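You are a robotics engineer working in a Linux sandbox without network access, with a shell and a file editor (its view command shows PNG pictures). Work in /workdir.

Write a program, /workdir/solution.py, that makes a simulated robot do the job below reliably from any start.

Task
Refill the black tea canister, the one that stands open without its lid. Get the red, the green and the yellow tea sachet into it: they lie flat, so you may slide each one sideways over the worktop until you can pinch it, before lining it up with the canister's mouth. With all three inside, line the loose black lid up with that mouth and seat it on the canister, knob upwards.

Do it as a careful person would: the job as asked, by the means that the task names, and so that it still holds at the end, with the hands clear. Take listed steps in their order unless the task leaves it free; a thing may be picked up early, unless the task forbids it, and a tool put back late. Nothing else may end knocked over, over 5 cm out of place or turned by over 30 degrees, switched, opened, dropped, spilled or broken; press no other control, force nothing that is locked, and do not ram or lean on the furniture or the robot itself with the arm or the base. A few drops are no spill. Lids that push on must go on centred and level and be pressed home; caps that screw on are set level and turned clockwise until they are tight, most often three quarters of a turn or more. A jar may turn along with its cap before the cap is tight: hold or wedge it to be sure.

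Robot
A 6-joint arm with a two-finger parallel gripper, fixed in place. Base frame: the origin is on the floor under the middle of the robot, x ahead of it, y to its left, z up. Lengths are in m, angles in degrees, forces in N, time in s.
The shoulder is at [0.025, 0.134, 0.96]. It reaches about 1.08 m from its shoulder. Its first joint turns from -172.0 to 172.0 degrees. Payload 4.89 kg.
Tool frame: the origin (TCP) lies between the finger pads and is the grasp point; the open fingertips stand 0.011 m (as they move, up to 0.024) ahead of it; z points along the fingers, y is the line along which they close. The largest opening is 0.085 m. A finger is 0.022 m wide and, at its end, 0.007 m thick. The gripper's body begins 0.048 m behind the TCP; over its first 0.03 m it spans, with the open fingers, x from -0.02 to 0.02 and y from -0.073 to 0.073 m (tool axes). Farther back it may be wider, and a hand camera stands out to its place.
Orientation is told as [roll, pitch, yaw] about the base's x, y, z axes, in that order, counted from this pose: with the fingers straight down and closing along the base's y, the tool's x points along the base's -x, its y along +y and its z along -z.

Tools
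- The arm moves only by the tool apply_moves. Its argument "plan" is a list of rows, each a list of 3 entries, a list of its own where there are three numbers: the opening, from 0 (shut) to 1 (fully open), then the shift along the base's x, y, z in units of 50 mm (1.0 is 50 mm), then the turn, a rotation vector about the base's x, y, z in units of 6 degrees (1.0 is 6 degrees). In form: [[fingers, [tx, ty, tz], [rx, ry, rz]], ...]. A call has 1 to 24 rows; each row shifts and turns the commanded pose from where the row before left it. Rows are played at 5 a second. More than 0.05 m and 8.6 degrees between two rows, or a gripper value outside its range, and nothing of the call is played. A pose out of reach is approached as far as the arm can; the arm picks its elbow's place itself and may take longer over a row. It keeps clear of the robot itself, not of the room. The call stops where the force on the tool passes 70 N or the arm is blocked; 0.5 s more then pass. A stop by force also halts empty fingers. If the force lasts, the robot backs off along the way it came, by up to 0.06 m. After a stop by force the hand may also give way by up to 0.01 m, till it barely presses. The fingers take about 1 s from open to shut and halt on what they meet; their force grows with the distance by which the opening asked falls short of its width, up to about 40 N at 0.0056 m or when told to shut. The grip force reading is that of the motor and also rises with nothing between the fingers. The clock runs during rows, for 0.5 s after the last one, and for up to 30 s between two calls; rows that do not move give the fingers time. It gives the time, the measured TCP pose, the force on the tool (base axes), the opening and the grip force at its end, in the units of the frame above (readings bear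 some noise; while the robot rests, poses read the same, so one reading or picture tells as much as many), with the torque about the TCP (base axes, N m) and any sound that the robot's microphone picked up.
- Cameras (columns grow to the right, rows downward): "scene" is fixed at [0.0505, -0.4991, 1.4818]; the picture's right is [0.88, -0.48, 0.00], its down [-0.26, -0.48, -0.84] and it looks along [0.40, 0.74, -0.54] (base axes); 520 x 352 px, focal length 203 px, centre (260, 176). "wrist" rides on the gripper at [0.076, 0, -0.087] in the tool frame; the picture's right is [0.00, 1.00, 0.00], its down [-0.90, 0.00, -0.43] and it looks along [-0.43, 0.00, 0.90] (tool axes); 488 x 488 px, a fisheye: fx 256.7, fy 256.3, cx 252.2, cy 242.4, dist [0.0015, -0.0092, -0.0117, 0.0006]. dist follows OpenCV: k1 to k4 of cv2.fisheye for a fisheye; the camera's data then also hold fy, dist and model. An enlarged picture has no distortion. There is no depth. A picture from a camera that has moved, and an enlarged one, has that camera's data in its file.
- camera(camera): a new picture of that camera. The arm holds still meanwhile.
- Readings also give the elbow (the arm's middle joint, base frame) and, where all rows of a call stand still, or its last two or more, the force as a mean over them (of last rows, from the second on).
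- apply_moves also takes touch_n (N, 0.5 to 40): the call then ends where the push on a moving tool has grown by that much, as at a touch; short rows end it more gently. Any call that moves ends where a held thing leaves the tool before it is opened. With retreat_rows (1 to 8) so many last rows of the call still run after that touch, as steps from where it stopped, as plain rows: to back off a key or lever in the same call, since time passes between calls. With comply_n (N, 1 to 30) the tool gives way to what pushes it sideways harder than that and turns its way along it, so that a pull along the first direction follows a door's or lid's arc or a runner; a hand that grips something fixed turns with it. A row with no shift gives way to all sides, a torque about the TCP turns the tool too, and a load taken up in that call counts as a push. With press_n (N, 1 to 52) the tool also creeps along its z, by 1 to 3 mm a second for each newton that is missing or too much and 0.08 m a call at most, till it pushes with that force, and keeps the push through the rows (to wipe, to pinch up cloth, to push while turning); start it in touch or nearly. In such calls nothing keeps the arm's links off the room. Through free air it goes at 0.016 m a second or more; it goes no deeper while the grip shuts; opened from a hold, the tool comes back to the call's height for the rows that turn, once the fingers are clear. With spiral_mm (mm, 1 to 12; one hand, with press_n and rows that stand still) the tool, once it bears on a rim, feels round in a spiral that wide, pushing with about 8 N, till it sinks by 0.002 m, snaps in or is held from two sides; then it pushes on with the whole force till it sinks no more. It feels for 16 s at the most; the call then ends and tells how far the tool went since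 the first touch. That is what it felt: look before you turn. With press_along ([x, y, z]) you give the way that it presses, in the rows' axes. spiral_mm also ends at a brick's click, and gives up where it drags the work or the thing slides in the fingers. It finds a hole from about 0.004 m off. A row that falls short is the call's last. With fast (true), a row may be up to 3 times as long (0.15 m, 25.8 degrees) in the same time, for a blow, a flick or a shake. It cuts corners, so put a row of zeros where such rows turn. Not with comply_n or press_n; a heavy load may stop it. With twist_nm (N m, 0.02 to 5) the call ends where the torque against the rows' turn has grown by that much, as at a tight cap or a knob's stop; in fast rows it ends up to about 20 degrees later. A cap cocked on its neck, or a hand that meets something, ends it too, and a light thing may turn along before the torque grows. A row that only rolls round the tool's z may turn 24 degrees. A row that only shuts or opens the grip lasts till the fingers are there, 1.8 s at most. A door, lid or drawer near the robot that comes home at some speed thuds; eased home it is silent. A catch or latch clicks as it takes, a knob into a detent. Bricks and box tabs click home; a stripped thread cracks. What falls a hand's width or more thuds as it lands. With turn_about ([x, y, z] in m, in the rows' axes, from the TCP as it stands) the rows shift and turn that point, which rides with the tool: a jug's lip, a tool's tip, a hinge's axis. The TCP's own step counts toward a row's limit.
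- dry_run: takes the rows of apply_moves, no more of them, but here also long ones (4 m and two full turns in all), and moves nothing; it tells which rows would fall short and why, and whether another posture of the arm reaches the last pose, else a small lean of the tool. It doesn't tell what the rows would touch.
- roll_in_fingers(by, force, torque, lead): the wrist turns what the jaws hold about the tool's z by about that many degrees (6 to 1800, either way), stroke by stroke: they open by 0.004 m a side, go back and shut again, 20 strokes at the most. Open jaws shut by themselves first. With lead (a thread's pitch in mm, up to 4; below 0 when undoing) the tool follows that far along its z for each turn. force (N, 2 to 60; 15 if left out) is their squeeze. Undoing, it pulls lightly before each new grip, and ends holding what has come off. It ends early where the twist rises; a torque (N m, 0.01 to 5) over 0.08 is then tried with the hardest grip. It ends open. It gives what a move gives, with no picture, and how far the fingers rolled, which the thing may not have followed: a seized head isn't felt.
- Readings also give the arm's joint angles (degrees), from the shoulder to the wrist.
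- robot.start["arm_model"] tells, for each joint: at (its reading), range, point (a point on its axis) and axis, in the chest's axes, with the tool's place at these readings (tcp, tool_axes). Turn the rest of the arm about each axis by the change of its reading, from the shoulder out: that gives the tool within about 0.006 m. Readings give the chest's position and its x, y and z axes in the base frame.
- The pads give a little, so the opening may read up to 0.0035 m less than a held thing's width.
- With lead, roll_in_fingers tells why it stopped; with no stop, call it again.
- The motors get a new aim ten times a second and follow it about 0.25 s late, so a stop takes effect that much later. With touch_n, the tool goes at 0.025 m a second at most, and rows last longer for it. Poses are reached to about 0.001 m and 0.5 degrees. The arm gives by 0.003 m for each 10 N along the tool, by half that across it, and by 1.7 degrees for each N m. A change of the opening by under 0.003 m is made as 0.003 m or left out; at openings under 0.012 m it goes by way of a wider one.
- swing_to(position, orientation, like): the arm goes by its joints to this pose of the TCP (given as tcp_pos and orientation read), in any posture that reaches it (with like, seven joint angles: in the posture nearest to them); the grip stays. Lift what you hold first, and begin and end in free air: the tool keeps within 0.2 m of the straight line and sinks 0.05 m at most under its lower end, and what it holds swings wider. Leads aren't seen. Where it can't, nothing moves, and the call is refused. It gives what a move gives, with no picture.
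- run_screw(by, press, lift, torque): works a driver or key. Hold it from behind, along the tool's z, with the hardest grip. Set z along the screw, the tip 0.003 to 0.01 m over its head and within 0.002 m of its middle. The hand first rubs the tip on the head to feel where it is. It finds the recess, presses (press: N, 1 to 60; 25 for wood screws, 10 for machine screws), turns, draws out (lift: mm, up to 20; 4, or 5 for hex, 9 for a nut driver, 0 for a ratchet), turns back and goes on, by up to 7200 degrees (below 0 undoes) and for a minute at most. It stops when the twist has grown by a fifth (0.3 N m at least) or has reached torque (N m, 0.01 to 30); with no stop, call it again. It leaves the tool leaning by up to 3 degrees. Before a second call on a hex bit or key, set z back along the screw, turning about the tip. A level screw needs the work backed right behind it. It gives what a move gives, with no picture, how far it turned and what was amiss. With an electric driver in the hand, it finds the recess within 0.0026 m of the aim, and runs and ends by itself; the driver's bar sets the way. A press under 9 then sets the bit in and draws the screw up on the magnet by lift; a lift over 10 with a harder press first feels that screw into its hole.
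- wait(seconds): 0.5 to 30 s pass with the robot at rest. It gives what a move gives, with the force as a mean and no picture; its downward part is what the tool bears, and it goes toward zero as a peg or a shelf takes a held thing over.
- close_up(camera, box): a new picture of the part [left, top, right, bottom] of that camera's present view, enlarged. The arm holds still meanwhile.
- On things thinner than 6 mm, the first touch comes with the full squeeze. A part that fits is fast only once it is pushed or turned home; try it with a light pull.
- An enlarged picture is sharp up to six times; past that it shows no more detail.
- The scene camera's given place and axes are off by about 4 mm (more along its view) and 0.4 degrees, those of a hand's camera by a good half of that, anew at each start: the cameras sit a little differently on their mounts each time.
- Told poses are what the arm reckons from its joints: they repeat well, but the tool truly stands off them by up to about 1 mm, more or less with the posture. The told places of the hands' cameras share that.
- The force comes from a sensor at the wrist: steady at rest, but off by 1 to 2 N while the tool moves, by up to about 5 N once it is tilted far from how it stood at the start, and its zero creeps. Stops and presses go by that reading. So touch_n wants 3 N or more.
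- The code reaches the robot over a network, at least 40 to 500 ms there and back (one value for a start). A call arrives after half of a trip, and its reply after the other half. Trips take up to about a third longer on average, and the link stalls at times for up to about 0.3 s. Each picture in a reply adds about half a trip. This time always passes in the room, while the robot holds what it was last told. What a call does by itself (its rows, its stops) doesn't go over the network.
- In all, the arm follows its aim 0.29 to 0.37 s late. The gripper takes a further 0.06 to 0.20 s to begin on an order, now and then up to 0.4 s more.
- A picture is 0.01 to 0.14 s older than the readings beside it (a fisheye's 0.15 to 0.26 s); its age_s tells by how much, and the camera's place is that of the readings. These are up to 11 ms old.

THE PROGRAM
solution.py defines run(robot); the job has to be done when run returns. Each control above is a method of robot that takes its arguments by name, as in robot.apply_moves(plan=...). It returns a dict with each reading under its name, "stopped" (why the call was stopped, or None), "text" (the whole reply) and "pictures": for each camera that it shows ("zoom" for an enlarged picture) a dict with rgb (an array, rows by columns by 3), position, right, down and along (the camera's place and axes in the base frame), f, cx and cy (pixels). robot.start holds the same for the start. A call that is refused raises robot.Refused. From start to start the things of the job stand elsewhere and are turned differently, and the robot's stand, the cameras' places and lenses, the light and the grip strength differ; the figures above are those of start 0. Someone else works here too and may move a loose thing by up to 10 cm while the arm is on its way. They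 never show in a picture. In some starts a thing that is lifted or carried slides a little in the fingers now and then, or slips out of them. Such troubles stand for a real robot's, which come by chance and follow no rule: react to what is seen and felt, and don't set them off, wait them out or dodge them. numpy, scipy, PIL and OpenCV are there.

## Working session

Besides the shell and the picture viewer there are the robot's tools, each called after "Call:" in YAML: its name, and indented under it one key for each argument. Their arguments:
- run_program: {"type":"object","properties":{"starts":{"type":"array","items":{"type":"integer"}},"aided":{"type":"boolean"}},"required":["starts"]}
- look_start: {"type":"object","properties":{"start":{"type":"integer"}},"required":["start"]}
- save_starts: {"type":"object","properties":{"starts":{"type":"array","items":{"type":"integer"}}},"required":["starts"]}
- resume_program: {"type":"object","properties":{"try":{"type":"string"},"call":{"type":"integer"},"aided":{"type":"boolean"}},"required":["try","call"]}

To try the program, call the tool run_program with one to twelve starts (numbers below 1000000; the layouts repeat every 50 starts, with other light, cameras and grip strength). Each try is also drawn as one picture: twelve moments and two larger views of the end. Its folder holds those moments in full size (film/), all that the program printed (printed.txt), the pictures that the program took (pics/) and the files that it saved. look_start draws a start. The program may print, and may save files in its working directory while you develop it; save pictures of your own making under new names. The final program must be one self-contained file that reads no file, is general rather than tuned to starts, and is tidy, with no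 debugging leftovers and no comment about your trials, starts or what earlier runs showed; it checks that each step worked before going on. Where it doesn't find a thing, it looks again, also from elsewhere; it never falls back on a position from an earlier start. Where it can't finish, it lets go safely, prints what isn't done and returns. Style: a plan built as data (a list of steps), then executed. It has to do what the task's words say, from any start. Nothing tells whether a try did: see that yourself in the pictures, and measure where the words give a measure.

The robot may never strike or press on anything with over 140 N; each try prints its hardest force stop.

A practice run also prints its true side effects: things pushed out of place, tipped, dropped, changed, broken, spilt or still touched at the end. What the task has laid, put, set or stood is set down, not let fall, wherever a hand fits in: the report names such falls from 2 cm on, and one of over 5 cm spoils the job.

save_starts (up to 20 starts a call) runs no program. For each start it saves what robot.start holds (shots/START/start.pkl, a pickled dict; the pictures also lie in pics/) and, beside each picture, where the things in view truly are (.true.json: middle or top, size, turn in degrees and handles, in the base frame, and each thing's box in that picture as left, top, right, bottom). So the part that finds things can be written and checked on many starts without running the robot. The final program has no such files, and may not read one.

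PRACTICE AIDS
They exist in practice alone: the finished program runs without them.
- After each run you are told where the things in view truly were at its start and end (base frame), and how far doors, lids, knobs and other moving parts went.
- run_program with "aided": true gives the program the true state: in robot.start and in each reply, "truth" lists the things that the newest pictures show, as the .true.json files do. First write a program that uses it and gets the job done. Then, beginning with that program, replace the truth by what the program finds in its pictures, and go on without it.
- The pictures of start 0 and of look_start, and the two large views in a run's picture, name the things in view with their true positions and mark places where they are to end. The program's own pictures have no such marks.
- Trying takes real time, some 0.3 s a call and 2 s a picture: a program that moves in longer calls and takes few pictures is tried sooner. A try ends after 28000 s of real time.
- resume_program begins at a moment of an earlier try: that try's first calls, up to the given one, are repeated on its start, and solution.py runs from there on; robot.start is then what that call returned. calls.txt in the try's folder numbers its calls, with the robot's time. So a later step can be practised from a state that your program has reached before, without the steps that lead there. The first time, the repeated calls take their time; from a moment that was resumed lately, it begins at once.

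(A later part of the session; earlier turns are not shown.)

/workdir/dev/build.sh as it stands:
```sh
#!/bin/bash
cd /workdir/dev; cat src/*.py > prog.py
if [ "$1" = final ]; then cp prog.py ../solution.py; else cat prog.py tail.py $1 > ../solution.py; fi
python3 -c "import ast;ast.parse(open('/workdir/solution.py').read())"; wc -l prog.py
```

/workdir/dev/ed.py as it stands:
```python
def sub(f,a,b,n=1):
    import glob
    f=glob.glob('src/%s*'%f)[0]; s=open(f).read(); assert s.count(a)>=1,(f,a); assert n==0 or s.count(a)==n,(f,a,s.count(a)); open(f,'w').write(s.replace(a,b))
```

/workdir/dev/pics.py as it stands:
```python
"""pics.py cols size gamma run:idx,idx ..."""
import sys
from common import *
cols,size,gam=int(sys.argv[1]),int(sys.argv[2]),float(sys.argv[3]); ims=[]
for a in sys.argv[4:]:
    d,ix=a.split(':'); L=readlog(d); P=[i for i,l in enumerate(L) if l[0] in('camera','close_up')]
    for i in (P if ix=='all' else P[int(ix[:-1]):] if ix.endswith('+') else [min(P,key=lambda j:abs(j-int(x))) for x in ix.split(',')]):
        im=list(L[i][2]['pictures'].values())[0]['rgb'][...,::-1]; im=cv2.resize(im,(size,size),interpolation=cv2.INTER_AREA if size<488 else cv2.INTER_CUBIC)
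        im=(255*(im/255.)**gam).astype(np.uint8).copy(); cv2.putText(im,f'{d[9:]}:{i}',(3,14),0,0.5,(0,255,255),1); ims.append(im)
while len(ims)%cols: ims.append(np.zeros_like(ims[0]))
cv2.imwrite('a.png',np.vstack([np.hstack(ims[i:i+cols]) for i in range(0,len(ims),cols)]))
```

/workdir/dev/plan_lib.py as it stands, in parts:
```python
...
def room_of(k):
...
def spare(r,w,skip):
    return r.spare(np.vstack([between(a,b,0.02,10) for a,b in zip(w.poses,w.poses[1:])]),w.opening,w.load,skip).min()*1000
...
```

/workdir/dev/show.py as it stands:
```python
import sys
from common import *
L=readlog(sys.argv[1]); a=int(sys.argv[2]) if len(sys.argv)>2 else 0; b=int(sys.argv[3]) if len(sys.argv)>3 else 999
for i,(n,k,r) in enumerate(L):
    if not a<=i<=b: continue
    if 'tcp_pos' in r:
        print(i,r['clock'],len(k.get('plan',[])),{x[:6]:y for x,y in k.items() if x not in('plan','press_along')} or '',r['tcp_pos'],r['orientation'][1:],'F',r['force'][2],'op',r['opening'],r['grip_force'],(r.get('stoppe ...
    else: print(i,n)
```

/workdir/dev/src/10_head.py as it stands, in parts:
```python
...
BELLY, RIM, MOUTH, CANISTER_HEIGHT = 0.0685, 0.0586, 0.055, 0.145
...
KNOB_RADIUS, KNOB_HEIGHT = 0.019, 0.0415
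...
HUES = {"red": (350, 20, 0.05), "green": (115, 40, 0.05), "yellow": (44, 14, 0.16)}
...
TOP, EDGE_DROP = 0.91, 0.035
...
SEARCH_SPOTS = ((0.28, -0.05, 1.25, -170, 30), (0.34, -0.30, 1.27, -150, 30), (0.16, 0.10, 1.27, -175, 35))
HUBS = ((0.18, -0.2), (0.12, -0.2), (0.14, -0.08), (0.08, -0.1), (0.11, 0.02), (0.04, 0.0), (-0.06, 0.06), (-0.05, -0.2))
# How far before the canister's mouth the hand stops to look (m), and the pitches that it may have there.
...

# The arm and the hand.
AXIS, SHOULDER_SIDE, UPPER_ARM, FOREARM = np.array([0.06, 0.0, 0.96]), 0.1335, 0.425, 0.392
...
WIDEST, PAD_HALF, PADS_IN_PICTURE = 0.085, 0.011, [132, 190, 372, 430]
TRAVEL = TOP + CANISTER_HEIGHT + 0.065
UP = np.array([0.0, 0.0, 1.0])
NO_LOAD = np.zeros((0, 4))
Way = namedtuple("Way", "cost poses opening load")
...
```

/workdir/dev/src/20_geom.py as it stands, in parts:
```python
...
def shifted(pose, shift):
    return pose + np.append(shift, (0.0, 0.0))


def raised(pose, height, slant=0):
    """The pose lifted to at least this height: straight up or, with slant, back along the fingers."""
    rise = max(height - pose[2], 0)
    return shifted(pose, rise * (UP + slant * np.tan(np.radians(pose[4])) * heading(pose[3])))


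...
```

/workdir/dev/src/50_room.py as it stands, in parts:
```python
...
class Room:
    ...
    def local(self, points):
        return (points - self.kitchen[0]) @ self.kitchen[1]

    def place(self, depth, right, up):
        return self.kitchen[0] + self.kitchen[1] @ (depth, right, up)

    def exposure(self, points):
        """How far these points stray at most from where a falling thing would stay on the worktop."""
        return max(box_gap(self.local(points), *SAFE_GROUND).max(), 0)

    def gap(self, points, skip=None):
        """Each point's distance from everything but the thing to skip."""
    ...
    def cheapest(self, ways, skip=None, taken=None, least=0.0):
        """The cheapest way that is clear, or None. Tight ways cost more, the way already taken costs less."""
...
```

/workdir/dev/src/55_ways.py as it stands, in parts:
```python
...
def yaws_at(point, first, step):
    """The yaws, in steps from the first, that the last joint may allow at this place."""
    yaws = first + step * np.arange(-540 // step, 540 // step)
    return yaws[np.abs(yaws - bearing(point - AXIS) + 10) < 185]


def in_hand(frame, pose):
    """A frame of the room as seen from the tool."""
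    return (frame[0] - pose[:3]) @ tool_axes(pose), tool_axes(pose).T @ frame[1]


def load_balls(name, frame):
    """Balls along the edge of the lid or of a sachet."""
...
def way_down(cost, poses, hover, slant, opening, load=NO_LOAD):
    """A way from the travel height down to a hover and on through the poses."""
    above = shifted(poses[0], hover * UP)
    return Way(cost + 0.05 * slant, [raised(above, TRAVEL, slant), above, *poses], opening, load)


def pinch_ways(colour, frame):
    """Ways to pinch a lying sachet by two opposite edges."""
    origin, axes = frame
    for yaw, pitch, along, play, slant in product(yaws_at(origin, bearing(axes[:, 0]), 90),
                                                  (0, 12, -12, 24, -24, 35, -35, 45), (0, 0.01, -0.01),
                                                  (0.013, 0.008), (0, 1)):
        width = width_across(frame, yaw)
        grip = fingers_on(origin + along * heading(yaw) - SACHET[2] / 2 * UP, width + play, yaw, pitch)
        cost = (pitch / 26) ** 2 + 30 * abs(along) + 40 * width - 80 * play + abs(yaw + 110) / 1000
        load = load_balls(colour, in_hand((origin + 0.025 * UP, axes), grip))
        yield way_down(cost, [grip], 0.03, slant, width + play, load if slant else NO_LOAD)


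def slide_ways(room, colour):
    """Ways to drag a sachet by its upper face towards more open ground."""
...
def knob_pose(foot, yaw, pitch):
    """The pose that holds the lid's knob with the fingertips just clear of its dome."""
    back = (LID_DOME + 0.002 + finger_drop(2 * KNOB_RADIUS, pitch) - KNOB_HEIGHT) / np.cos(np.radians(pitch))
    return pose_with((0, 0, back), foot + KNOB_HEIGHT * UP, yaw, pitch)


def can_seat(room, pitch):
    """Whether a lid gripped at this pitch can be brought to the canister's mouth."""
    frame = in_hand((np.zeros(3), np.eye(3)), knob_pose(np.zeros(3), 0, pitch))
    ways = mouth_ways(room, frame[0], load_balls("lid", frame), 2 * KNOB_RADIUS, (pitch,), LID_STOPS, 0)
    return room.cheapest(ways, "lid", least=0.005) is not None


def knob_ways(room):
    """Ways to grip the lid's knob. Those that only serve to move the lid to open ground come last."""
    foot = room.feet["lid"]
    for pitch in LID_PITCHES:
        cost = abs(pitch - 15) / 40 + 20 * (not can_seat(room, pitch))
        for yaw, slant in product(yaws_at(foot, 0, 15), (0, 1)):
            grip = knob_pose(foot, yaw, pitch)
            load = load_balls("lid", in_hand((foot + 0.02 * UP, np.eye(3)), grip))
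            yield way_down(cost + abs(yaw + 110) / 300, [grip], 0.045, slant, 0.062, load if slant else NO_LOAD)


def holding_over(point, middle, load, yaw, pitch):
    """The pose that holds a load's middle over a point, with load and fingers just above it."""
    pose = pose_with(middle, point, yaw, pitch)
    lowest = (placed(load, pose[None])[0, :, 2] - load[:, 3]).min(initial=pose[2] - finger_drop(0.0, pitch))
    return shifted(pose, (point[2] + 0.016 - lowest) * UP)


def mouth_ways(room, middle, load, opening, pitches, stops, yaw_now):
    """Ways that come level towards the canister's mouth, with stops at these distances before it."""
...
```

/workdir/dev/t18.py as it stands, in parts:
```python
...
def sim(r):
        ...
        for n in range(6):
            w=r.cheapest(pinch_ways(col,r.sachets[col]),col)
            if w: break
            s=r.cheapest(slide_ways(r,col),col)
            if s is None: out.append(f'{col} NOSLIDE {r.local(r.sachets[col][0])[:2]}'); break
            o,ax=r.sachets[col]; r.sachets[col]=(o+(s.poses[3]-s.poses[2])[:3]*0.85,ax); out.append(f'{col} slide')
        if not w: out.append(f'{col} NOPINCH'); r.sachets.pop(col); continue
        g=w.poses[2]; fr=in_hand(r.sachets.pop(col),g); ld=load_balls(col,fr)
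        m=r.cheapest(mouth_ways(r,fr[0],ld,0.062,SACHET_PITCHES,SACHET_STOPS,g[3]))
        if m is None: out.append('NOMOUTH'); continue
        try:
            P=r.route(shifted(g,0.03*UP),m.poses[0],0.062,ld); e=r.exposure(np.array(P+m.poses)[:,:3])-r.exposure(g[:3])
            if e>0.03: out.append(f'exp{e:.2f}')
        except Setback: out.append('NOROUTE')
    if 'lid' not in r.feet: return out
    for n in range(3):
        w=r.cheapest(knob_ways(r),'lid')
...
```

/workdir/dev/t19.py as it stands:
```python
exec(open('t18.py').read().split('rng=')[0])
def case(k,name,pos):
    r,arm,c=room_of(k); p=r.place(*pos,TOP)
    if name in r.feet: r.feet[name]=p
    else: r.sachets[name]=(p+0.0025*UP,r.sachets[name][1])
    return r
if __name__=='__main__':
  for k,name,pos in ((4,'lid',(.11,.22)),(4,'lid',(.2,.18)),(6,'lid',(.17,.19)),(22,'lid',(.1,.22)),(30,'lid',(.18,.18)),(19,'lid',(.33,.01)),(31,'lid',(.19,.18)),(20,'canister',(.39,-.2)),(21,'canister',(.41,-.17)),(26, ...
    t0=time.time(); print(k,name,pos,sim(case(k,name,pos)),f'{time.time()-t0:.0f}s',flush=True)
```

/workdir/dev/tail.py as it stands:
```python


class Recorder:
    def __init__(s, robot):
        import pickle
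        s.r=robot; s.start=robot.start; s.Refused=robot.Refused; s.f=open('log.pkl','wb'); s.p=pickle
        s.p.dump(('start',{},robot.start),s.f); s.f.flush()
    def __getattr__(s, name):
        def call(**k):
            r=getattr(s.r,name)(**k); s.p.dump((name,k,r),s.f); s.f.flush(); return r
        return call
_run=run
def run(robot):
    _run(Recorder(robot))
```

```bash
cd /workdir/dev; cat > t20.py <<'EOF'
exec(open('t19.py').read().split('if __na'+'me')[0])
for k,name,pos in ((20,'canister',(.39,-.2)),(21,'canister',(.41,-.17))):
    r=case(k,name,pos); r.sachets={}
    w=r.cheapest(knob_ways(r),'lid'); g=w.poses[2]; fr=in_hand((r.feet.pop('lid'),np.eye(3)),g); ld=load_balls('lid',fr)
    m=r.cheapest(mouth_ways(r,fr[0],ld,0.038,(g[4],),LID_STOPS,g[3])); print(g,r.local(g[:3]),m.poses[0],r.local(m.poses[0][:3]),why(r,m,None))
    start=shifted(g,0.03*UP); goal=m.poses[0]
    for slant in (0,1):
        up=raised(start,TRAVEL,slant); print(slant,why(r,Way(0,[start,up],0.038,ld),None),why(r,Way(0,[up,goal],0.038,ld),None))
        for spot in HUBS:
            hub=r.place(*spot,max(min(up[2],goal[2]),TRAVEL)); P=[up,np.append(hub,up[3:]),np.append(hub,goal[3:]),goal]
            print('   ',spot,[why(r,Way(0,[a,b],0.038,ld),None) for a,b in zip(P,P[1:])])
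EOF
python3 t20.py
```

```text
[   0.85    0.21    0.96 -105.     30.  ] [0.17 0.12 0.96] [  0.61   0.55   1.12 195.    30.  ] [ 0.24 -0.29  1.12] {}
0 {} {'reach': -51, 'cup': -59}
    (0.18, -0.2) [{}, {'reach': -27, 'roll': 4, 'cup': -55}, {'roll': 4}]
    (0.12, -0.2) [{}, {'reach': -1, 'roll': 1, 'cup': -22}, {'roll': 1}]
    (0.14, -0.08) [{}, {'reach': -21, 'roll': -18, 'cup': -47}, {'roll': -18}]
    (0.08, -0.1) [{}, {'roll': -20}, {'roll': -20}]
    (0.11, 0.02) [{}, {'reach': -24, 'roll': -35, 'cup': -17}, {'roll': -35}]
    (0.04, 0.0) [{}, {'roll': -40}, {'roll': -40}]
    (-0.06, 0.06) [{}, {'roll': -65}, {'roll': -65}]
    (-0.05, -0.2) [{}, {'roll': -13}, {'roll': -13}]
1 {} {'reach': -38, 'cup': -55}
    (0.18, -0.2) [{}, {'reach': -27, 'roll': 4, 'cup': -55}, {'roll': 4}]
    (0.12, -0.2) [{}, {'reach': -1, 'roll': 1, 'cup': -22}, {'roll': 1}]
    (0.14, -0.08) [{}, {'reach': -21, 'roll': -18, 'cup': -47}, {'roll': -18}]
    (0.08, -0.1) [{}, {'roll': -20}, {'roll': -20}]
    (0.11, 0.02) [{}, {'reach': -24, 'roll': -35, 'cup': -17}, {'roll': -35}]
    (0.04, 0.0) [{}, {'roll': -40}, {'roll': -40}]
    (-0.06, 0.06) [{}, {'roll': -65}, {'roll': -65}]
    (-0.05, -0.2) [{}, {'roll': -13}, {'roll': -13}]
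[   0.85    0.3     0.96 -105.     40.  ] [0.23 0.06 0.96] [  0.65   0.54   1.12 195.    40.  ] [ 0.26 -0.26  1.12] {}
0 {} {'reach': -83, 'cup': -81}
    (0.18, -0.2) [{}, {'reach': -44, 'roll': 2, 'cup': -43}, {'roll': 2}]
    (0.12, -0.2) [{}, {'reach': -18, 'roll': -1, 'cup': -28}, {'roll': -1}]
    (0.14, -0.08) [{}, {'reach': -38, 'roll': -18, 'cup': -32}, {'roll': -18}]
    (0.08, -0.1) [{}, {'reach': -10, 'roll': -20, 'cup': -18}, {'roll': -20}]
    (0.11, 0.02) [{}, {'reach': -42, 'roll': -34, 'cup': -28}, {'roll': -34}]
    (0.04, 0.0) [{}, {'reach': -10, 'roll': -39}, {'roll': -39}]
    (-0.06, 0.06) [{}, {'roll': -63}, {'roll': -63}]
    (-0.05, -0.2) [{}, {'roll': -13}, {'roll': -13}]
1 {} {'reach': -64, 'cup': -56}
    (0.18, -0.2) [{}, {'reach': -44, 'roll': 2, 'cup': -43}, {'roll': 2}]
    (0.12, -0.2) [{}, {'reach': -18, 'roll': -1, 'cup': -28}, {'roll': -1}]
    (0.14, -0.08) [{}, {'reach': -38, 'roll': -18, 'cup': -32}, {'roll': -18}]
    (0.08, -0.1) [{}, {'reach': -10, 'roll': -20, 'cup': -18}, {'roll': -20}]
    (0.11, 0.02) [{}, {'reach': -42, 'roll': -34, 'cup': -28}, {'roll': -34}]
    (0.04, 0.0) [{}, {'reach': -10, 'roll': -39}, {'roll': -39}]
    (-0.06, 0.06) [{}, {'roll': -63}, {'roll': -63}]
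    (-0.05, -0.2) [{}, {'roll': -13}, {'roll': -13}]
```

```bash
cd /workdir/dev; python3 - <<'EOF'
from ed import sub
sub('10','HUBS = ((0.18, -0.2), (0.12, -0.2), (0.14, -0.08), (0.08, -0.1), (0.11, 0.02), (0.04, 0.0), (-0.06, 0.06), (-0.05, -0.2))','HUBS = tuple(product((0.17, 0.11, 0.05, -0.05), (-0.3, -0.21, -0.1, 0.03)))')
s=open('src/55_ways.py').read(); a=s.index('def can_seat'); b=s.index('def holding_over')
s=s[:a]+'''def knob_ways(room):
    """Ways to grip the lid's knob. Those that cannot reach the mouth come last: they serve to move the lid."""
    foot = room.feet["lid"]
    for pitch in PITCHES:
        frame = in_hand((foot, np.eye(3)), knob_pose(foot, 0, pitch))
        load = load_balls("lid", frame)
        seat = room.cheapest(mouth_ways(room, frame[0], load, 2 * KNOB_RADIUS, (pitch,), LID_STOPS, EASY_YAW),
                             "lid", least=0.005)
        cost, seat_yaw = (seat.cost, seat.poses[0][3]) if seat else (20 + pitch / 40, EASY_YAW)
        for yaw, slant in product(yaws_at(foot, 0, 15), (0, 1)):
            yield way_down(cost + abs(yaw - seat_yaw) / 300, [knob_pose(foot, yaw, pitch)], 0.045, slant, 0.062,
                           load if slant else NO_LOAD)


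'''+s[b:]
open('src/55_ways.py','w').write(s)
sub('55','abs(yaw + 110) / 1000','abs(yaw - EASY_YAW) / 1000')
sub('10','''# How far before the canister's mouth the hand stops to look (m), and the pitches that it may have there.
SACHET_STOPS, SACHET_PITCHES = (0.09,), (0, 10, 20, 30, 40, 50, 60)
LID_STOPS, LID_PITCHES = (0.17, 0.09), (0, 10, 20, 30, 40, 50, 60)
''','''# How far before the canister's mouth the hand stops to look, and the pitches that it may have there.
SACHET_STOPS, LID_STOPS, PITCHES = (0.09,), (0.17, 0.09), (0, 10, 20, 30, 40, 50, 60)
''')
sub('10','TRAVEL = TOP + CANISTER_HEIGHT + 0.065','TRAVEL, EASY_YAW = TOP + CANISTER_HEIGHT + 0.065, -110')
sub('60','SACHET_PITCHES','PITCHES')
EOF
sed -i 's/SACHET_PITCHES/PITCHES/' t18.py; ./build.sh; export OMP_NUM_THREADS=1; (timeout 560 python3 t18.py 2 > o0.txt & timeout 560 python3 t18.py 3 > o1.txt; wait); cat o0.txt o1.txt | grep -vE "\['[a-z]* slide'\]|\['exp0.0[34]'\]"; tail -qn1 o0.txt o1.txt
```

```text
1190 prog.py
10 None can [ 0.2  -0.12] d0.70 ['yellow slide', 'yellow slide', 'yellow slide']
10 lid can [ 0.2  -0.12] d0.70 ['yellow slide', 'yellow slide', 'yellow slide']
10 lid can [ 0.2  -0.12] d0.70 ['yellow slide', 'yellow slide', 'yellow slide']
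10 red can [ 0.2  -0.12] d0.70 ['yellow slide', 'yellow slide', 'yellow slide']
10 green can [ 0.2  -0.12] d0.70 ['yellow slide', 'yellow slide', 'yellow slide']
10 yellow can [ 0.2  -0.12] d0.70 ['yellow slide', 'yellow slide', 'yellow slide', 'yellow slide', 'yellow slide', 'yellow slide', 'yellow NOPINCH']
28 canister can [ 0.37 -0.27] d0.91 ['exp0.03']
29 yellow can [ 0.31 -0.27] d0.90 ['red slide']
```

```bash
cd /workdir/dev; python3 - <<'EOF'
from ed import sub
sub('50','''        """How good a place is for taking a thing from: open, safe and well within reach."""
        return (min(self.gap(spot, skip), 0.15) - 2 * self.exposure(spot)
                - max(np.linalg.norm((spot - AXIS)[:2]) - 0.76, 0))''','''        """How good a place is for taking a thing from: open around and above, safe and well within reach."""
        return (min(self.gap(spot, skip), 0.13) + min(self.gap(spot + 0.6 * UP), 0.08) / 2 - 2 * self.exposure(spot)
                - max(np.linalg.norm((spot - AXIS)[:2]) - 0.76, 0))''')
EOF
./build.sh; cat > t21.py <<'EOF'
exec(open('t19.py').read().split('if __na'+'me')[0])
def slides(r,col):
    out=f'{r.local(r.sachets[col][0])[:2]}'
    for n in range(6):
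        t0=time.time(); w=r.cheapest(pinch_ways(col,r.sachets[col]),col)
        if w: return out+f' pinch p{w.poses[2][4]:.0f} s{spare(r,w,col):.0f}'
        t1=time.time(); s=r.cheapest(slide_ways(r,col),col)
        if s is None: return out+' NOSLIDE'
        o,ax=r.sachets[col]; r.sachets[col]=(o+(s.poses[3]-s.poses[2])[:3]*0.85,ax); out+=f' ({t1-t0:.1f}+{time.time()-t1:.1f}s p{s.poses[2][4]:.0f})>{r.local(r.sachets[col][0])[:2]}'
    return out+' NOPINCH'
for k,col,name,pos in ((10,'yellow',None,0),(29,'red',None,0),(10,'yellow','canister',(.24,-.2)),(10,'yellow','yellow',(.4,-.1)),(10,'yellow','yellow',(.36,-.18)),(10,'yellow','yellow',(.34,-.03)),(17,'yellow','yellow',(.35,-.1)),(18,'red','canister',(.13,-.22)),(3,'green','canister',(.25,-.2)),(9,'yellow','canister',(.24,-.11)),(31,'green','canister',(.31,-.13))):
    r=case(k,name,pos) if name else room_of(k)[0]
    for c in HUES:
        if c==col: break
        r.sachets.pop(c,None)
    print(k,'can',r.local(r.feet['canister'])[:2],slides(r,col),flush=True)
EOF
python3 t21.py
```

```text
1190 prog.py
10 can [ 0.2  -0.12] [ 0.33 -0.12] (1.2+3.1s p55)>[ 0.36 -0.15] (1.5+1.3s p-30)>[ 0.38 -0.2 ] (1.5+1.0s p-15)>[ 0.34 -0.24] pinch p-12 s16
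29 can [ 0.31 -0.27] [ 0.3  -0.13] (1.7+1.0s p30)>[ 0.25 -0.15] pinch p-24 s2
10 can [ 0.24 -0.2 ] [ 0.33 -0.12] (1.1+1.2s p55)>[ 0.29 -0.08] pinch p12 s1
10 can [ 0.2  -0.12] [ 0.4 -0.1] (1.1+4.7s p-30)>[ 0.44 -0.14] NOSLIDE
10 can [ 0.2  -0.12] [ 0.36 -0.18] (1.4+0.5s p-15)>[ 0.35 -0.23] pinch p-12 s14
10 can [ 0.2  -0.12] [ 0.34 -0.03] (1.1+0.5s p30)>[ 0.29 -0.02] pinch p12 s4
17 can [ 0.31 -0.22] [ 0.35 -0.1 ] (1.4+1.1s p45)>[ 0.31 -0.06] pinch p24 s13
18 can [ 0.13 -0.22] [ 0.21 -0.3 ] pinch p-12 s5
3 can [ 0.25 -0.2 ] [ 0.15 -0.27] pinch p-12 s17
9 can [ 0.24 -0.11] [0.28 0.01] pinch p12 s1
31 can [ 0.31 -0.13] [ 0.21 -0.2 ] pinch p-12 s13
```

```bash
cd /workdir/dev; python3 - <<'EOF'
from ed import sub
sub('55','yaws_at(origin, 0, 30), (0, 15, -15, 30, -30, 45, 55)','yaws_at(origin, 0, 15), (0, 15, -15, 30, -30, 45, 55)')
EOF
./build.sh; python3 t21.py
```

```text
1190 prog.py
10 can [ 0.2  -0.12] [ 0.33 -0.12] (1.3+3.1s p-30)>[ 0.32 -0.17] pinch p-12 s0
29 can [ 0.31 -0.27] [ 0.3  -0.13] (1.8+1.8s p30)>[ 0.25 -0.15] pinch p-24 s2
10 can [ 0.24 -0.2 ] [ 0.33 -0.12] (1.3+1.9s p45)>[ 0.29 -0.08] pinch p12 s1
10 can [ 0.2  -0.12] [ 0.4 -0.1] (1.2+3.1s p-30)>[ 0.39 -0.15] (1.6+2.9s p30)>[ 0.37 -0.2 ] (1.2+1.0s p-15)>[ 0.34 -0.23] pinch p-12 s18
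10 can [ 0.2  -0.12] [ 0.36 -0.18] (1.2+0.9s p-15)>[ 0.35 -0.23] pinch p-12 s14
10 can [ 0.2  -0.12] [ 0.34 -0.03] (1.5+1.1s p30)>[ 0.29 -0.02] pinch p12 s4
17 can [ 0.31 -0.22] [ 0.35 -0.1 ] (1.3+2.0s p45)>[ 0.31 -0.06] pinch p24 s13
18 can [ 0.13 -0.22] [ 0.21 -0.3 ] pinch p-12 s5
3 can [ 0.25 -0.2 ] [ 0.15 -0.27] pinch p-12 s17
9 can [ 0.24 -0.11] [0.28 0.01] pinch p12 s1
31 can [ 0.31 -0.13] [ 0.21 -0.2 ] pinch p-12 s13
```

Call:
run_program:
  starts: [29,13,31,2,6,17,22,33]
  aided: true

```text
start 29: the program ran to its end; ended at 480 s after 145 calls; force stops 0; side effects: none; picture: runs/014_start29/film.png
truly, at the start (base frame, m): black tea sachet middle [0.831, 0.48, 0.912], turned -69.0 degrees; tea canister middle [0.744, 0.584, 0.982], turned -44.0 degrees; green tea sachet middle [0.739, 0.347, 0.912], turned -82.0 degrees; camomile sachet middle [0.775, 0.229, 0.912], turned -93.0 degrees; tea canister lid middle [0.885, 0.13, 0.934], turned -106.0 degrees
truly, at the end (base frame, m): black tea sachet middle [0.831, 0.48, 0.912], turned -69.0 degrees; tea canister middle [0.744, 0.584, 0.982], turned -44.0 degrees; tea canister lid middle [0.885, 0.13, 0.934], turned -106.0 degrees; sugar canister lid middle [1.06, 0.495, 1.071], turned -45.0 degrees; sugar canister middle [1.06, 0.495, 0.982], turned -45.0 degrees; kettle switch middle [1.008, 0.113, 0.948], turned to 0.0 degrees (shut 0.0, open 14.0)
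truly, parts that move: dishwasher program dial turns from 0 (shut) to 240 (open) degrees: -0 at the start, -0 to -0 on the way, -0 at the end; kettle lid turns from 0 (shut) to 82 (open) degrees: -0 at the start, -0 to -0 on the way, -0 at the end; kettle switch turns from 0 (shut) to 14 (open) degrees: 0 at the start, 0 to 0 on the way, 0 at the end; dishwasher power button slides from 0 (shut) to 2 (open) mm: -0 at the start, -0 to -0 on the way, -0 at the end
Done: the worktop is surveyed.
Setback: the red sachet is no longer where it was.
Setback: the red sachet is no longer where it was.
Setback: the red sachet is no longer where it was.
Setback: the red sachet is no longer where it was.
Setback: the red sachet is no longer where it was.
Setback: the red sachet is no longer where it was.
NOT DONE: the red sachet is in the canister.
Done: the green sachet is in the canister.
Done: the yellow sachet is in the canister.
NOT DONE: the lid is seated.
Done: the hand is clear.

start 13: the program ran to its end; ended at 418 s after 167 calls; force stops 0; side effects: none; picture: runs/014_start13/film.png
truly, at the start (base frame, m): black tea sachet middle [0.687, 0.556, 0.912], turned -156.0 degrees; tea canister middle [0.725, 0.386, 0.982], turned -63.0 degrees; green tea sachet middle [0.528, 0.42, 0.912], turned 146.0 degrees; camomile sachet middle [0.826, 0.291, 0.912], turned -45.0 degrees; tea canister lid middle [0.941, 0.362, 0.934], turned -53.0 degrees
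truly, at the end (base frame, m): tea canister middle [0.725, 0.386, 0.982], turned -63.0 degrees; tea canister lid middle [0.725, 0.385, 1.071], turned 7.0 degrees; sugar canister lid middle [1.025, 0.531, 1.071], turned -45.0 degrees; sugar canister middle [1.025, 0.531, 0.982], turned -45.0 degrees; kettle switch middle [0.973, 0.148, 0.948], turned to 0.0 degrees (shut 0.0, open 14.0); coffee canister lid middle [1.138, 0.432, 1.071], turned -45.0 degrees; kettle lid middle [1.078, 0.116, 1.125], turned to -0.0 degrees (shut 0.0, open 82.0)
truly, parts that move: dishwasher program dial turns from 0 (shut) to 240 (open) degrees: -0 at the start, -0 to -0 on the way, -0 at the end; kettle lid turns from 0 (shut) to 82 (open) degrees: -0 at the start, -0 to -0 on the way, -0 at the end; kettle switch turns from 0 (shut) to 14 (open) degrees: 0 at the start, 0 to 0 on the way, 0 at the end; right sink cupboard door turns from 0 (shut) to 95 (open) degrees: 0 at the start, 0 to 0 on the way, 0 at the end; dishwasher power button slides from 0 (shut) to 2 (open) mm: -0 at the start, -0 to -0 on the way, -0 at the end
Done: the worktop is surveyed.
Setback: the arm did not arrive: stopped in row 6: the held thing left the tool; the commanded pose is now the measured one.
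Setback: the arm did not arrive: stopped in row 16: the held thing left the tool; the commanded pose is now the measured one.
Done: the red sachet is in the canister.
Setback: the arm did not arrive: stopped in row 12: the held thing left the tool; the commanded pose is now the measured one.
Done: the green sachet is in the canister.
Done: the yellow sachet is in the canister.
Done: the lid is seated.
Done: the hand is clear.

start 31: the program ran to its end; ended at 383 s after 137 calls; force stops 0; side effects: none; picture: runs/014_start31/film.png
truly, at the start (base frame, m): black tea sachet middle [0.556, 0.391, 0.912], turned -31.0 degrees; tea canister middle [0.772, 0.617, 0.982], turned -45.0 degrees; green tea sachet middle [0.657, 0.538, 0.912], turned 64.0 degrees; camomile sachet middle [0.733, 0.376, 0.912], turned 170.0 degrees; tea canister lid middle [0.836, 0.201, 0.934], turned -158.0 degrees
truly, at the end (base frame, m): tea canister middle [0.772, 0.617, 0.982], turned -45.0 degrees; tea canister lid middle [0.772, 0.617, 1.071], turned -158.0 degrees; sugar canister lid middle [0.99, 0.566, 1.071], turned -45.0 degrees; sugar canister middle [0.99, 0.566, 0.982], turned -45.0 degrees; coffee canister lid middle [1.103, 0.467, 1.071], turned -45.0 degrees; kettle switch middle [0.938, 0.184, 0.948], turned to 0.0 degrees (shut 0.0, open 14.0); kettle lid middle [1.043, 0.152, 1.125], turned to -0.0 degrees (shut 0.0, open 82.0)
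truly, parts that move: dishwasher program dial turns from 0 (shut) to 240 (open) degrees: -0 at the start, -0 to -0 on the way, -0 at the end; kettle switch turns from 0 (shut) to 14 (open) degrees: 0 at the start, 0 to 0 on the way, 0 at the end; kettle lid turns from 0 (shut) to 82 (open) degrees: -0 at the start, -0 to -0 on the way, -0 at the end; dishwasher power button slides from 0 (shut) to 2 (open) mm: -0 at the start, -0 to -0 on the way, -0 at the end
Done: the worktop is surveyed.
Setback: the arm did not arrive: stopped in row 6: the held thing left the tool; the commanded pose is now the measured one.
Setback: the arm did not arrive: stopped in row 9: the held thing left the tool; the commanded pose is now the measured one.
Done: the red sachet is in the canister.
Done: the green sachet is in the canister.
Done: the yellow sachet is in the canister.
Done: the lid is seated.
Done: the hand is clear.

start 2: the program ran to its end; ended at 546 s after 193 calls; force stops 0; side effects: none; picture: runs/014_start2/film.png
truly, at the start (base frame, m): black tea sachet middle [0.55, 0.488, 0.912], turned -87.0 degrees; tea canister middle [0.752, 0.599, 0.982], turned -175.0 degrees; green tea sachet middle [0.649, 0.402, 0.912], turned 114.0 degrees; camomile sachet middle [0.862, 0.406, 0.912], turned -37.0 degrees; tea canister lid middle [0.774, 0.28, 0.934], turned 43.0 degrees
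truly, at the end (base frame, m): tea canister middle [0.752, 0.598, 0.982], turned -175.0 degrees; tea canister lid middle [0.753, 0.598, 1.071], turned 43.0 degrees; sugar canister lid middle [1.025, 0.531, 1.071], turned -45.0 degrees; sugar canister middle [1.025, 0.531, 0.982], turned -45.0 degrees; kettle switch middle [0.973, 0.148, 0.948], turned to 0.0 degrees (shut 0.0, open 14.0); coffee canister lid middle [1.138, 0.432, 1.071], turned -45.0 degrees; kettle lid middle [1.078, 0.116, 1.125], turned to -0.0 degrees (shut 0.0, open 82.0)
truly, parts that move: dishwasher program dial turns from 0 (shut) to 240 (open) degrees: -0 at the start, -0 to -0 on the way, -0 at the end; kettle switch turns from 0 (shut) to 14 (open) degrees: 0 at the start, 0 to 0 on the way, 0 at the end; kettle lid turns from 0 (shut) to 82 (open) degrees: -0 at the start, -0 to -0 on the way, -0 at the end; dishwasher power button slides from 0 (shut) to 2 (open) mm: -0 at the start, -0 to -0 on the way, -0 at the end
Done: the worktop is surveyed.
Done: the red sachet is in the canister.
Setback: the arm did not arrive: stopped in row 13: the held thing left the tool; the commanded pose is now the measured one.
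Done: the green sachet is in the canister.
Setback: the arm did not arrive: stopped in row 12: the held thing left the tool; the commanded pose is now the measured one.
Setback: the arm did not arrive: stopped in row 5: the held thing left the tool; the commanded pose is now the measured one.
Setback: the arm did not arrive: stopped in row 13: the held thing left the tool; the commanded pose is now the measured one.
Done: the yellow sachet is in the canister.
Done: the lid is seated.
Done: the hand is clear.

start 6: the program ran to its end; ended at 523 s after 205 calls; force stops 0; side effects: none; picture: runs/014_start6/film.png
truly, at the start (base frame, m): black tea sachet middle [0.558, 0.337, 0.912], turned -63.0 degrees; tea canister middle [0.783, 0.502, 0.982], turned 51.0 degrees; green tea sachet middle [0.757, 0.223, 0.912], turned -144.0 degrees; camomile sachet middle [0.695, 0.386, 0.912], turned 27.0 degrees; tea canister lid middle [0.94, 0.185, 0.934], turned -56.0 degrees
truly, at the end (base frame, m): tea canister middle [0.782, 0.497, 0.982], turned 42.0 degrees; tea canister lid middle [0.781, 0.497, 1.071], turned -54.0 degrees; sugar canister lid middle [1.025, 0.46, 1.071], turned -45.0 degrees; sugar canister middle [1.025, 0.46, 0.982], turned -45.0 degrees; coffee canister lid middle [1.138, 0.361, 1.071], turned -45.0 degrees; kettle switch middle [0.973, 0.077, 0.948], turned to 0.0 degrees (shut 0.0, open 14.0); kettle lid middle [1.078, 0.046, 1.125], turned to -0.0 degrees (shut 0.0, open 82.0)
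truly, parts that move: dishwasher program dial turns from 0 (shut) to 240 (open) degrees: -0 at the start, -0 to -0 on the way, -0 at the end; kettle switch turns from 0 (shut) to 14 (open) degrees: 0 at the start, 0 to 0 on the way, 0 at the end; kettle lid turns from 0 (shut) to 82 (open) degrees: -0 at the start, -0 to -0 on the way, -0 at the end; dishwasher power button slides from 0 (shut) to 2 (open) mm: -0 at the start, -0 to -0 on the way, -0 at the end; right sink cupboard door turns from 0 (shut) to 95 (open) degrees: 0 at the start, 0 to 0 on the way, 0 at the end
Done: the worktop is surveyed.
Setback: the arm did not arrive: stopped in row 17: the held thing left the tool; the commanded pose is now the measured one.
Setback: the arm did not arrive: stopped in row 4: the held thing left the tool; the commanded pose is now the measured one.
Done: the red sachet is in the canister.
Setback: the arm did not arrive: stopped in row 13: the held thing left the tool; the commanded pose is now the measured one.
Setback: the arm did not arrive: stopped in row 6: the held thing left the tool; the commanded pose is now the measured one.
Done: the green sachet is in the canister.
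Done: the yellow sachet is in the canister.
Done: the lid is seated.
Done: the hand is clear.

start 17: the program ran to its end; ended at 342 s after 133 calls; force stops 0; side effects: none; picture: runs/014_start17/film.png
truly, at the start (base frame, m): black tea sachet middle [0.534, 0.494, 0.912], turned -48.0 degrees; tea canister middle [0.707, 0.618, 0.982], turned -162.0 degrees; green tea sachet middle [0.702, 0.305, 0.912], turned 48.0 degrees; camomile sachet middle [0.824, 0.482, 0.912], turned 137.0 degrees; tea canister lid middle [0.66, 0.421, 0.934], turned 51.0 degrees
truly, at the end (base frame, m): tea canister middle [0.707, 0.618, 0.982], turned -162.0 degrees; tea canister lid middle [0.706, 0.619, 1.071], turned 51.0 degrees; sugar canister lid middle [0.99, 0.566, 1.071], turned -45.0 degrees; sugar canister middle [0.99, 0.566, 0.982], turned -45.0 degrees; kettle switch middle [0.938, 0.184, 0.948], turned to 0.0 degrees (shut 0.0, open 14.0); coffee canister lid middle [1.103, 0.467, 1.071], turned -45.0 degrees; kettle lid middle [1.043, 0.152, 1.125], turned to -0.0 degrees (shut 0.0, open 82.0)
truly, parts that move: dishwasher program dial turns from 0 (shut) to 240 (open) degrees: -0 at the start, -0 to -0 on the way, -0 at the end; kettle switch turns from 0 (shut) to 14 (open) degrees: 0 at the start, 0 to 0 on the way, 0 at the end; kettle lid turns from 0 (shut) to 82 (open) degrees: -0 at the start, -0 to -0 on the way, -0 at the end; right sink cupboard door turns from 0 (shut) to 95 (open) degrees: 0 at the start, 0 to 0 on the way, 0 at the end; dishwasher power button slides from 0 (shut) to 2 (open) mm: -0 at the start, -0 to -0 on the way, -0 at the end
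Done: the worktop is surveyed.
Done: the red sachet is in the canister.
Done: the green sachet is in the canister.
Setback: the arm did not arrive: stopped in row 11: the held thing left the tool; the commanded pose is now the measured one.
Setback: the arm did not arrive: stopped in row 7: the held thing left the tool; the commanded pose is now the measured one.
Done: the yellow sachet is in the canister.
Done: the lid is seated.
Done: the hand is clear.

start 22: the program ran to its end; ended at 434 s after 187 calls; force stops 0; side effects: none; picture: runs/014_start22/film.png
truly, at the start (base frame, m): black tea sachet middle [0.525, 0.318, 0.912], turned -102.0 degrees; tea canister middle [0.629, 0.476, 0.982], turned 153.0 degrees; green tea sachet middle [0.443, 0.4, 0.912], turned -46.0 degrees; camomile sachet middle [0.637, 0.177, 0.912], turned 40.0 degrees; tea canister lid middle [0.762, 0.103, 0.934], turned -41.0 degrees
truly, at the end (base frame, m): tea canister middle [0.629, 0.476, 0.982], turned 153.0 degrees; tea canister lid middle [0.629, 0.477, 1.071], turned -41.0 degrees; sugar canister lid middle [0.955, 0.46, 1.071], turned -45.0 degrees; sugar canister middle [0.955, 0.46, 0.982], turned -45.0 degrees; coffee canister lid middle [1.068, 0.361, 1.071], turned -45.0 degrees; kettle switch middle [0.902, 0.077, 0.948], turned to 0.0 degrees (shut 0.0, open 14.0); kettle lid middle [1.008, 0.045, 1.125], turned to -0.0 degrees (shut 0.0, open 82.0)
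truly, parts that move: dishwasher program dial turns from 0 (shut) to 240 (open) degrees: -0 at the start, -0 to -0 on the way, -0 at the end; kettle lid turns from 0 (shut) to 82 (open) degrees: -0 at the start, -0 to -0 on the way, -0 at the end; kettle switch turns from 0 (shut) to 14 (open) degrees: 0 at the start, 0 to 0 on the way, 0 at the end; dishwasher power button slides from 0 (shut) to 2 (open) mm: -0 at the start, -0 to -0 on the way, -0 at the end; right sink cupboard door turns from 0 (shut) to 95 (open) degrees: 0 at the start, 0 to 0 on the way, 0 at the end
Done: the worktop is surveyed.
Done: the red sachet is in the canister.
Done: the green sachet is in the canister.
Setback: the arm did not arrive: stopped in row 6: the held thing left the tool; the commanded pose is now the measured one.
Setback: the arm did not arrive: stopped in row 6: the held thing left the tool; the commanded pose is now the measured one.
Setback: the arm did not arrive: stopped in row 18: the held thing left the tool; the commanded pose is now the measured one.
Setback: the arm did not arrive: stopped in row 4: the held thing left the tool; the commanded pose is now the measured one.
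Done: the yellow sachet is in the canister.
Done: the lid is seated.
Done: the hand is clear.

start 33: the program ran to its end; ended at 242 s after 101 calls; force stops 0; side effects: none; picture: runs/014_start33/film.png
truly, at the start (base frame, m): black tea sachet middle [0.587, 0.403, 0.912], turned 17.0 degrees; tea canister middle [0.739, 0.592, 0.982], turned 65.0 degrees; green tea sachet middle [0.647, 0.306, 0.912], turned 136.0 degrees; camomile sachet middle [0.867, 0.439, 0.912], turned -98.0 degrees; tea canister lid middle [0.812, 0.241, 0.934], turned 10.0 degrees
truly, at the end (base frame, m): tea canister middle [0.739, 0.592, 0.982], turned 65.0 degrees; tea canister lid middle [0.738, 0.591, 1.071], turned 10.0 degrees; sugar canister lid middle [1.025, 0.531, 1.071], turned -45.0 degrees; sugar canister middle [1.025, 0.531, 0.982], turned -45.0 degrees; kettle switch middle [0.973, 0.148, 0.948], turned to 0.0 degrees (shut 0.0, open 14.0); coffee canister lid middle [1.138, 0.432, 1.071], turned -45.0 degrees; kettle lid middle [1.078, 0.116, 1.125], turned to -0.0 degrees (shut 0.0, open 82.0)
truly, parts that move: dishwasher program dial turns from 0 (shut) to 240 (open) degrees: -0 at the start, -0 to -0 on the way, -0 at the end; kettle lid turns from 0 (shut) to 82 (open) degrees: -0 at the start, -0 to -0 on the way, -0 at the end; kettle switch turns from 0 (shut) to 14 (open) degrees: 0 at the start, 0 to 0 on the way, 0 at the end; dishwasher power button slides from 0 (shut) to 2 (open) mm: -0 at the start, -0 to -0 on the way, -0 at the end
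Done: the worktop is surveyed.
Done: the red sachet is in the canister.
Done: the green sachet is in the canister.
Done: the yellow sachet is in the canister.
Done: the lid is seated.
Done: the hand is clear.
```

```bash
cd /workdir/dev; cat slips.py; cat inhand.py; python3 slips.py 014_start{13,31,2,6,17,22,33,29} 2>&1 | cut -c1-220 | head -80
```

```text
import sys
from common import *
for d in sys.argv[1:]:
    L=readlog(d); held=None
    for i,(n,k,r) in enumerate(L):
        if 'opening' not in r: continue
        if held is None and 0.03<r['opening']<0.075 and r['grip_force']>2.5 and k['plan'][0][0]*0.085<r['opening']-0.002:
            held=(i,r['clock'],r['tcp_pos'],r['orientation'][1],r['opening'],r['grip_force'])
        elif held and 'left the tool' in (r['stopped'] or ''):
            print(d,'SLIP',held,'->',i,r['clock'],r['tcp_pos'],r['orientation'][1],r['opening'],r['grip_force'],r['stopped'][:18],[l for l in r['text'].split('\n') if 'sound' in l or 'thud' in l]); held=None
        elif held and k['plan'][0][0]*0.085>held[4]:
            print(d,'ok  ',held,round(r['clock']-held[1],1)); held=None
import sys
from common import *
from lib0 import rot
np.set_printoptions(precision=1,suppress=True,linewidth=200)
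for d in sys.argv[1:]:
    L=readlog(d); name=None
    for i,(n,k,r) in enumerate(L):
        if 'opening' not in r: continue
        p=np.array(r['tcp_pos']); R=rot(r['orientation']); T={t['name']:t for t in r.get('truth',[]) if 'sachet' in t['name'] or t['name']=='tea canister lid'}
        grip=0.03<r['opening']<0.075 and r['grip_force']>2.5
        if name is None and grip and T:
            name=min(T,key=lambda x:np.linalg.norm(T[x]['centre']-p)); ref=(T[name]['centre']-p)@R; line=f"{d[4:]} {name[:3]+name[-3:]} @{i} p{r['orientation'][1]:.0f} {ref*1000}:"; last=ref
        elif name:
            if name in T:
                q=(T[name]['centre']-p)@R
                if np.linalg.norm(q-last)>0.0016 and grip: line+=f" {i}:{(q-ref)*1000}p{r['orientation'][1]:.0f}"; last=q
            if not grip:
                print(line, ('LOST '+str(i)+' '+str(T.get(name,{}).get('centre'))) if 'left' in (r['stopped'] or '') else ''); name=None
014_start13 SLIP (18, 43.8, [0.6888, 0.5558, 0.9278], -12.1, 0.0719, 17.4) -> 20 48.3 [0.6655, 0.5454, 1.0733] -12.3 0.0693 0.1 stopped in row 6:  []
014_start13 SLIP (37, 91.9, [0.6678, 0.5383, 0.9278], -12.0, 0.0719, 16.7) -> 39 97.7 [0.6569, 0.4928, 1.1208] -0.9 0.0689 0.0 stopped in row 16: []
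014_start13 ok   (67, 173.8, [0.6593, 0.5101, 0.9302], -11.9, 0.062, 16.9) 15.4
014_start13 SLIP (85, 215.6, [0.5284, 0.4201, 0.9292], 0.0, 0.062, 17.2) -> 87 220.6 [0.5934, 0.3833, 1.12] 3.1 0.0568 0.0 stopped in row 12: ['heard: thud']
014_start13 ok   (106, 269.8, [0.5812, 0.3798, 0.9292], 0.3, 0.062, 17.9) 15.0
014_start13 ok   (125, 318.9, [0.8356, 0.2815, 0.9278], 12.3, 0.0719, 17.4) 14.6
014_start13 ok   (143, 368.7, [0.9381, 0.3589, 0.9586], 30.0, 0.0372, 36.4) 20.5
014_start31 SLIP (19, 54.8, [0.5563, 0.3899, 0.9308], 0.3, 0.062, 18.8) -> 21 59.8 [0.5558, 0.3896, 1.0909] 0.2 0.0564 0.1 stopped in row 6:  ['heard: thud']
014_start31 SLIP (41, 117.6, [0.5408, 0.3994, 0.9297], 0.0, 0.062, 18.4) -> 45 129.2 [0.7688, 0.6084, 1.1046] 30.1 0.0568 0.1 stopped in row 9:  ['heard: thud']
014_start31 ok   (74, 215.3, [0.6515, 0.5406, 0.9313], -11.7, 0.062, 18.6) 21.5
014_start31 ok   (97, 280.0, [0.7855, 0.4321, 0.9311], 12.3, 0.062, 17.8) 16.2
014_start31 ok   (113, 324.0, [0.8351, 0.1952, 0.9568], 40.2, 0.0376, 38.9) 23.9
014_start2 ok   (19, 55.7, [0.5595, 0.4871, 0.9279], 0.0, 0.062, 20.2) 19.4
014_start2 SLIP (39, 114.1, [0.6479, 0.4006, 0.9282], -0.1, 0.062, 5.0) -> 41 120.0 [0.6104, 0.4354, 1.12] 0.2 0.0591 0.1 stopped in row 13: ['heard: thud']
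014_start2 ok   (59, 165.7, [0.6146, 0.4306, 0.9278], -0.2, 0.062, 19.9) 19.7
014_start2 SLIP (78, 219.3, [0.8636, 0.4075, 0.9305], 23.9, 0.062, 4.9) -> 80 225.1 [0.7742, 0.4218, 1.1207] 26.5 0.0591 0.1 stopped in row 12: ['heard: thud']
014_start2 SLIP (100, 287.2, [0.7987, 0.3871, 0.9296], 11.9, 0.062, 4.6) -> 101 288.8 [0.799, 0.3876, 0.9597] 11.8 0.0591 0.0 stopped in row 5:  []
014_start2 SLIP (131, 377.2, [0.7675, 0.4069, 0.9296], 11.9, 0.062, 20.0) -> 133 383.1 [0.7109, 0.4978, 1.1192] 28.2 0.0587 0.0 stopped in row 13: []
014_start2 ok   (152, 438.3, [0.7121, 0.4828, 0.9296], -12.2, 0.062, 19.5) 24.1
014_start2 ok   (169, 488.3, [0.7724, 0.2765, 0.9582], 30.1, 0.0376, 20.8) 22.6
014_start6 SLIP (19, 47.3, [0.5585, 0.3364, 0.9308], -0.2, 0.0619, 18.7) -> 21 53.7 [0.6027, 0.3915, 1.1207] 6.9 0.057 0.0 stopped in row 17: ['heard: thud']
014_start6 SLIP (39, 97.7, [0.5844, 0.3882, 0.931], 0.2, 0.0619, 18.7) -> 43 105.8 [0.7608, 0.4664, 1.12] 29.8 0.0595 0.5 stopped in row 4:  ['heard: thud']
014_start6 ok   (72, 189.0, [0.6996, 0.2944, 0.9303], 0.1, 0.0619, 17.8) 15.2
014_start6 SLIP (94, 243.4, [0.7963, 0.1541, 0.9308], 0.2, 0.0619, 18.2) -> 96 249.1 [0.7823, 0.2464, 1.1201] 11.0 0.0595 0.0 stopped in row 13: ['heard: thud']
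014_start6 SLIP (114, 294.8, [0.7571, 0.2652, 0.931], 0.2, 0.0623, 18.7) -> 116 298.9 [0.7574, 0.2652, 1.093] 0.2 0.0592 0.0 stopped in row 6:  []
014_start6 ok   (146, 374.9, [0.7598, 0.2289, 0.9311], -0.2, 0.0619, 17.9) 15.4
014_start6 ok   (164, 415.8, [0.7176, 0.3424, 0.9305], 0.1, 0.0619, 18.7) 14.6
014_start6 ok   (180, 453.6, [0.9365, 0.183, 0.9586], 29.8, 0.0371, 39.1) 38.5
014_start17 ok   (19, 47.0, [0.5346, 0.4951, 0.9295], 0.1, 0.0619, 20.9) 19.7
014_start17 ok   (38, 99.1, [0.7024, 0.3059, 0.9296], 0.0, 0.0619, 5.5) 16.2
014_start17 SLIP (57, 148.1, [0.8253, 0.4842, 0.933], 24.0, 0.0619, 5.0) -> 59 153.2 [0.7442, 0.4648, 1.1199] 25.6 0.0592 0.1 stopped in row 11: ['heard: thud']
014_start17 SLIP (79, 212.7, [0.7837, 0.4267, 0.932], 12.3, 0.0619, 5.3) -> 83 222.0 [0.7052, 0.617, 1.1107] 20.0 0.0592 0.2 stopped in row 7:  []
014_start17 ok   (109, 291.0, [0.6585, 0.4197, 0.9587], 19.9, 0.0372, 22.0) 19.6
014_start22 ok   (19, 45.7, [0.5247, 0.3181, 0.9293], -0.1, 0.0622, 17.7) 15.7
014_start22 ok   (37, 88.1, [0.443, 0.4003, 0.9269], 0.2, 0.0722, 20.9) 14.3
014_start22 SLIP (55, 127.7, [0.6371, 0.1777, 0.9292], -0.1, 0.0622, 17.5) -> 57 131.6 [0.637, 0.1779, 1.0905] -0.1 0.0562 0.1 stopped in row 6:  ['heard: thud']
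014_start22 SLIP (75, 174.3, [0.6386, 0.1784, 0.9295], 0.2, 0.0622, 20.9) -> 76 175.8 [0.6388, 0.1786, 0.9592] 0.1 0.0585 0.1 stopped in row 6:  []
014_start22 SLIP (105, 249.1, [0.6554, 0.2037, 0.93], -0.2, 0.0622, 16.8) -> 107 255.2 [0.6222, 0.382, 1.1198] 9.8 0.0588 0.1 stopped in row 18: []
014_start22 SLIP (126, 298.2, [0.5892, 0.3495, 0.9311], -12.3, 0.0622, 16.5) -> 128 302.4 [0.5894, 0.3494, 1.0345] -12.5 0.0585 0.1 stopped in row 4:  []
014_start22 ok   (146, 344.0, [0.5918, 0.3533, 0.9309], -12.0, 0.0622, 17.5) 17.9
014_start22 ok   (163, 384.5, [0.7614, 0.1018, 0.957], 10.3, 0.0374, 35.5) 20.6
014_start33 ok   (23, 63.9, [0.6535, 0.4154, 0.929], -0.2, 0.0619, 19.5) 14.6
014_start33 ok   (41, 104.5, [0.6473, 0.3075, 0.9292], 0.0, 0.0619, 19.0) 15.0
014_start33 ok   (60, 150.3, [0.8672, 0.4393, 0.932], -23.8, 0.0619, 19.1) 19.5
014_start33 ok   (77, 192.5, [0.8098, 0.2374, 0.9588], 29.9, 0.0372, 40.4) 20.1
014_start29 ok   (111, 385.6, [0.7365, 0.4025, 0.9308], -12.1, 0.062, 17.2) 19.8
014_start29 ok   (131, 440.1, [0.7744, 0.2296, 0.9296], -0.4, 0.062, 16.9) 21.9
```

```bash
cd /workdir/dev; python3 show.py 014_start29 0 24 | cut -c1-130; rm -f a.png; python3 pics.py 3 488 0.7 014_start29:6,8,10,12,15,17
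```

```text
0 0.0 0  [0.2796, 0.2688, 1.3348] [0.0, 0.0] F 0.0 op 0.0853 0.1 
1 3.5 10  [0.4951, 0.2053, 1.2728] [0.1, 20.2] F -0.3 op 0.0853 0.0 
2 camera
3 8.7 15  [0.7083, -0.0473, 1.0333] [0.0, -45.8] F 0.2 op 0.0853 0.0 
4 close_up
5 15.1 22  [0.8122, 0.1463, 1.2355] [-14.9, 59.6] F -1.3 op 0.0853 0.0 
6 camera
7 18.5 9  [0.7531, 0.3365, 1.2276] [-10.2, 39.9] F -0.9 op 0.0853 0.0 
8 camera
9 22.2 10  [0.6136, 0.4943, 1.2353] [-14.9, 4.0] F -1.3 op 0.0853 0.2 
10 camera
11 41.7 24  [0.6884, 0.4437, 1.1198] [21.6, -108.6] F -0.9 op 0.0853 0.0 
12 44.9 11  [0.842, 0.4845, 1.1197] [30.0, -134.5] F -1.6 op 0.0853 0.0 
13 camera
14 49.9 5  [0.8421, 0.4845, 1.1198] [30.0, -134.8] F -1.3 op 0.0 23.9 
15 56.4 6 {'touch_': 6} [0.8439, 0.4879, 0.992] [29.7, -135.0] F -0.6 op 0.0 23.6 
16 camera
17 59.3 6  [0.8444, 0.4879, 1.0217] [29.7, -135.0] F -2.0 op 0.0 24.0 
18 61.7 7  [0.8444, 0.4877, 1.1199] [30.0, -134.8] F -1.5 op 0.0 24.7 
19 64.9 5  [0.8443, 0.4877, 1.12] [30.0, -134.8] F -1.6 op 0.0853 0.0 
20 71.2 24  [0.7224, 0.3235, 1.1201] [6.7, -34.5] F -0.5 op 0.0853 0.0 
21 76.7 23  [0.812, 0.1466, 1.2362] [-14.9, 59.3] F -1.4 op 0.0853 0.1 
22 camera
23 80.2 9  [0.7535, 0.3367, 1.227] [-10.1, 39.7] F -0.7 op 0.0853 0.0 
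24 camera
```

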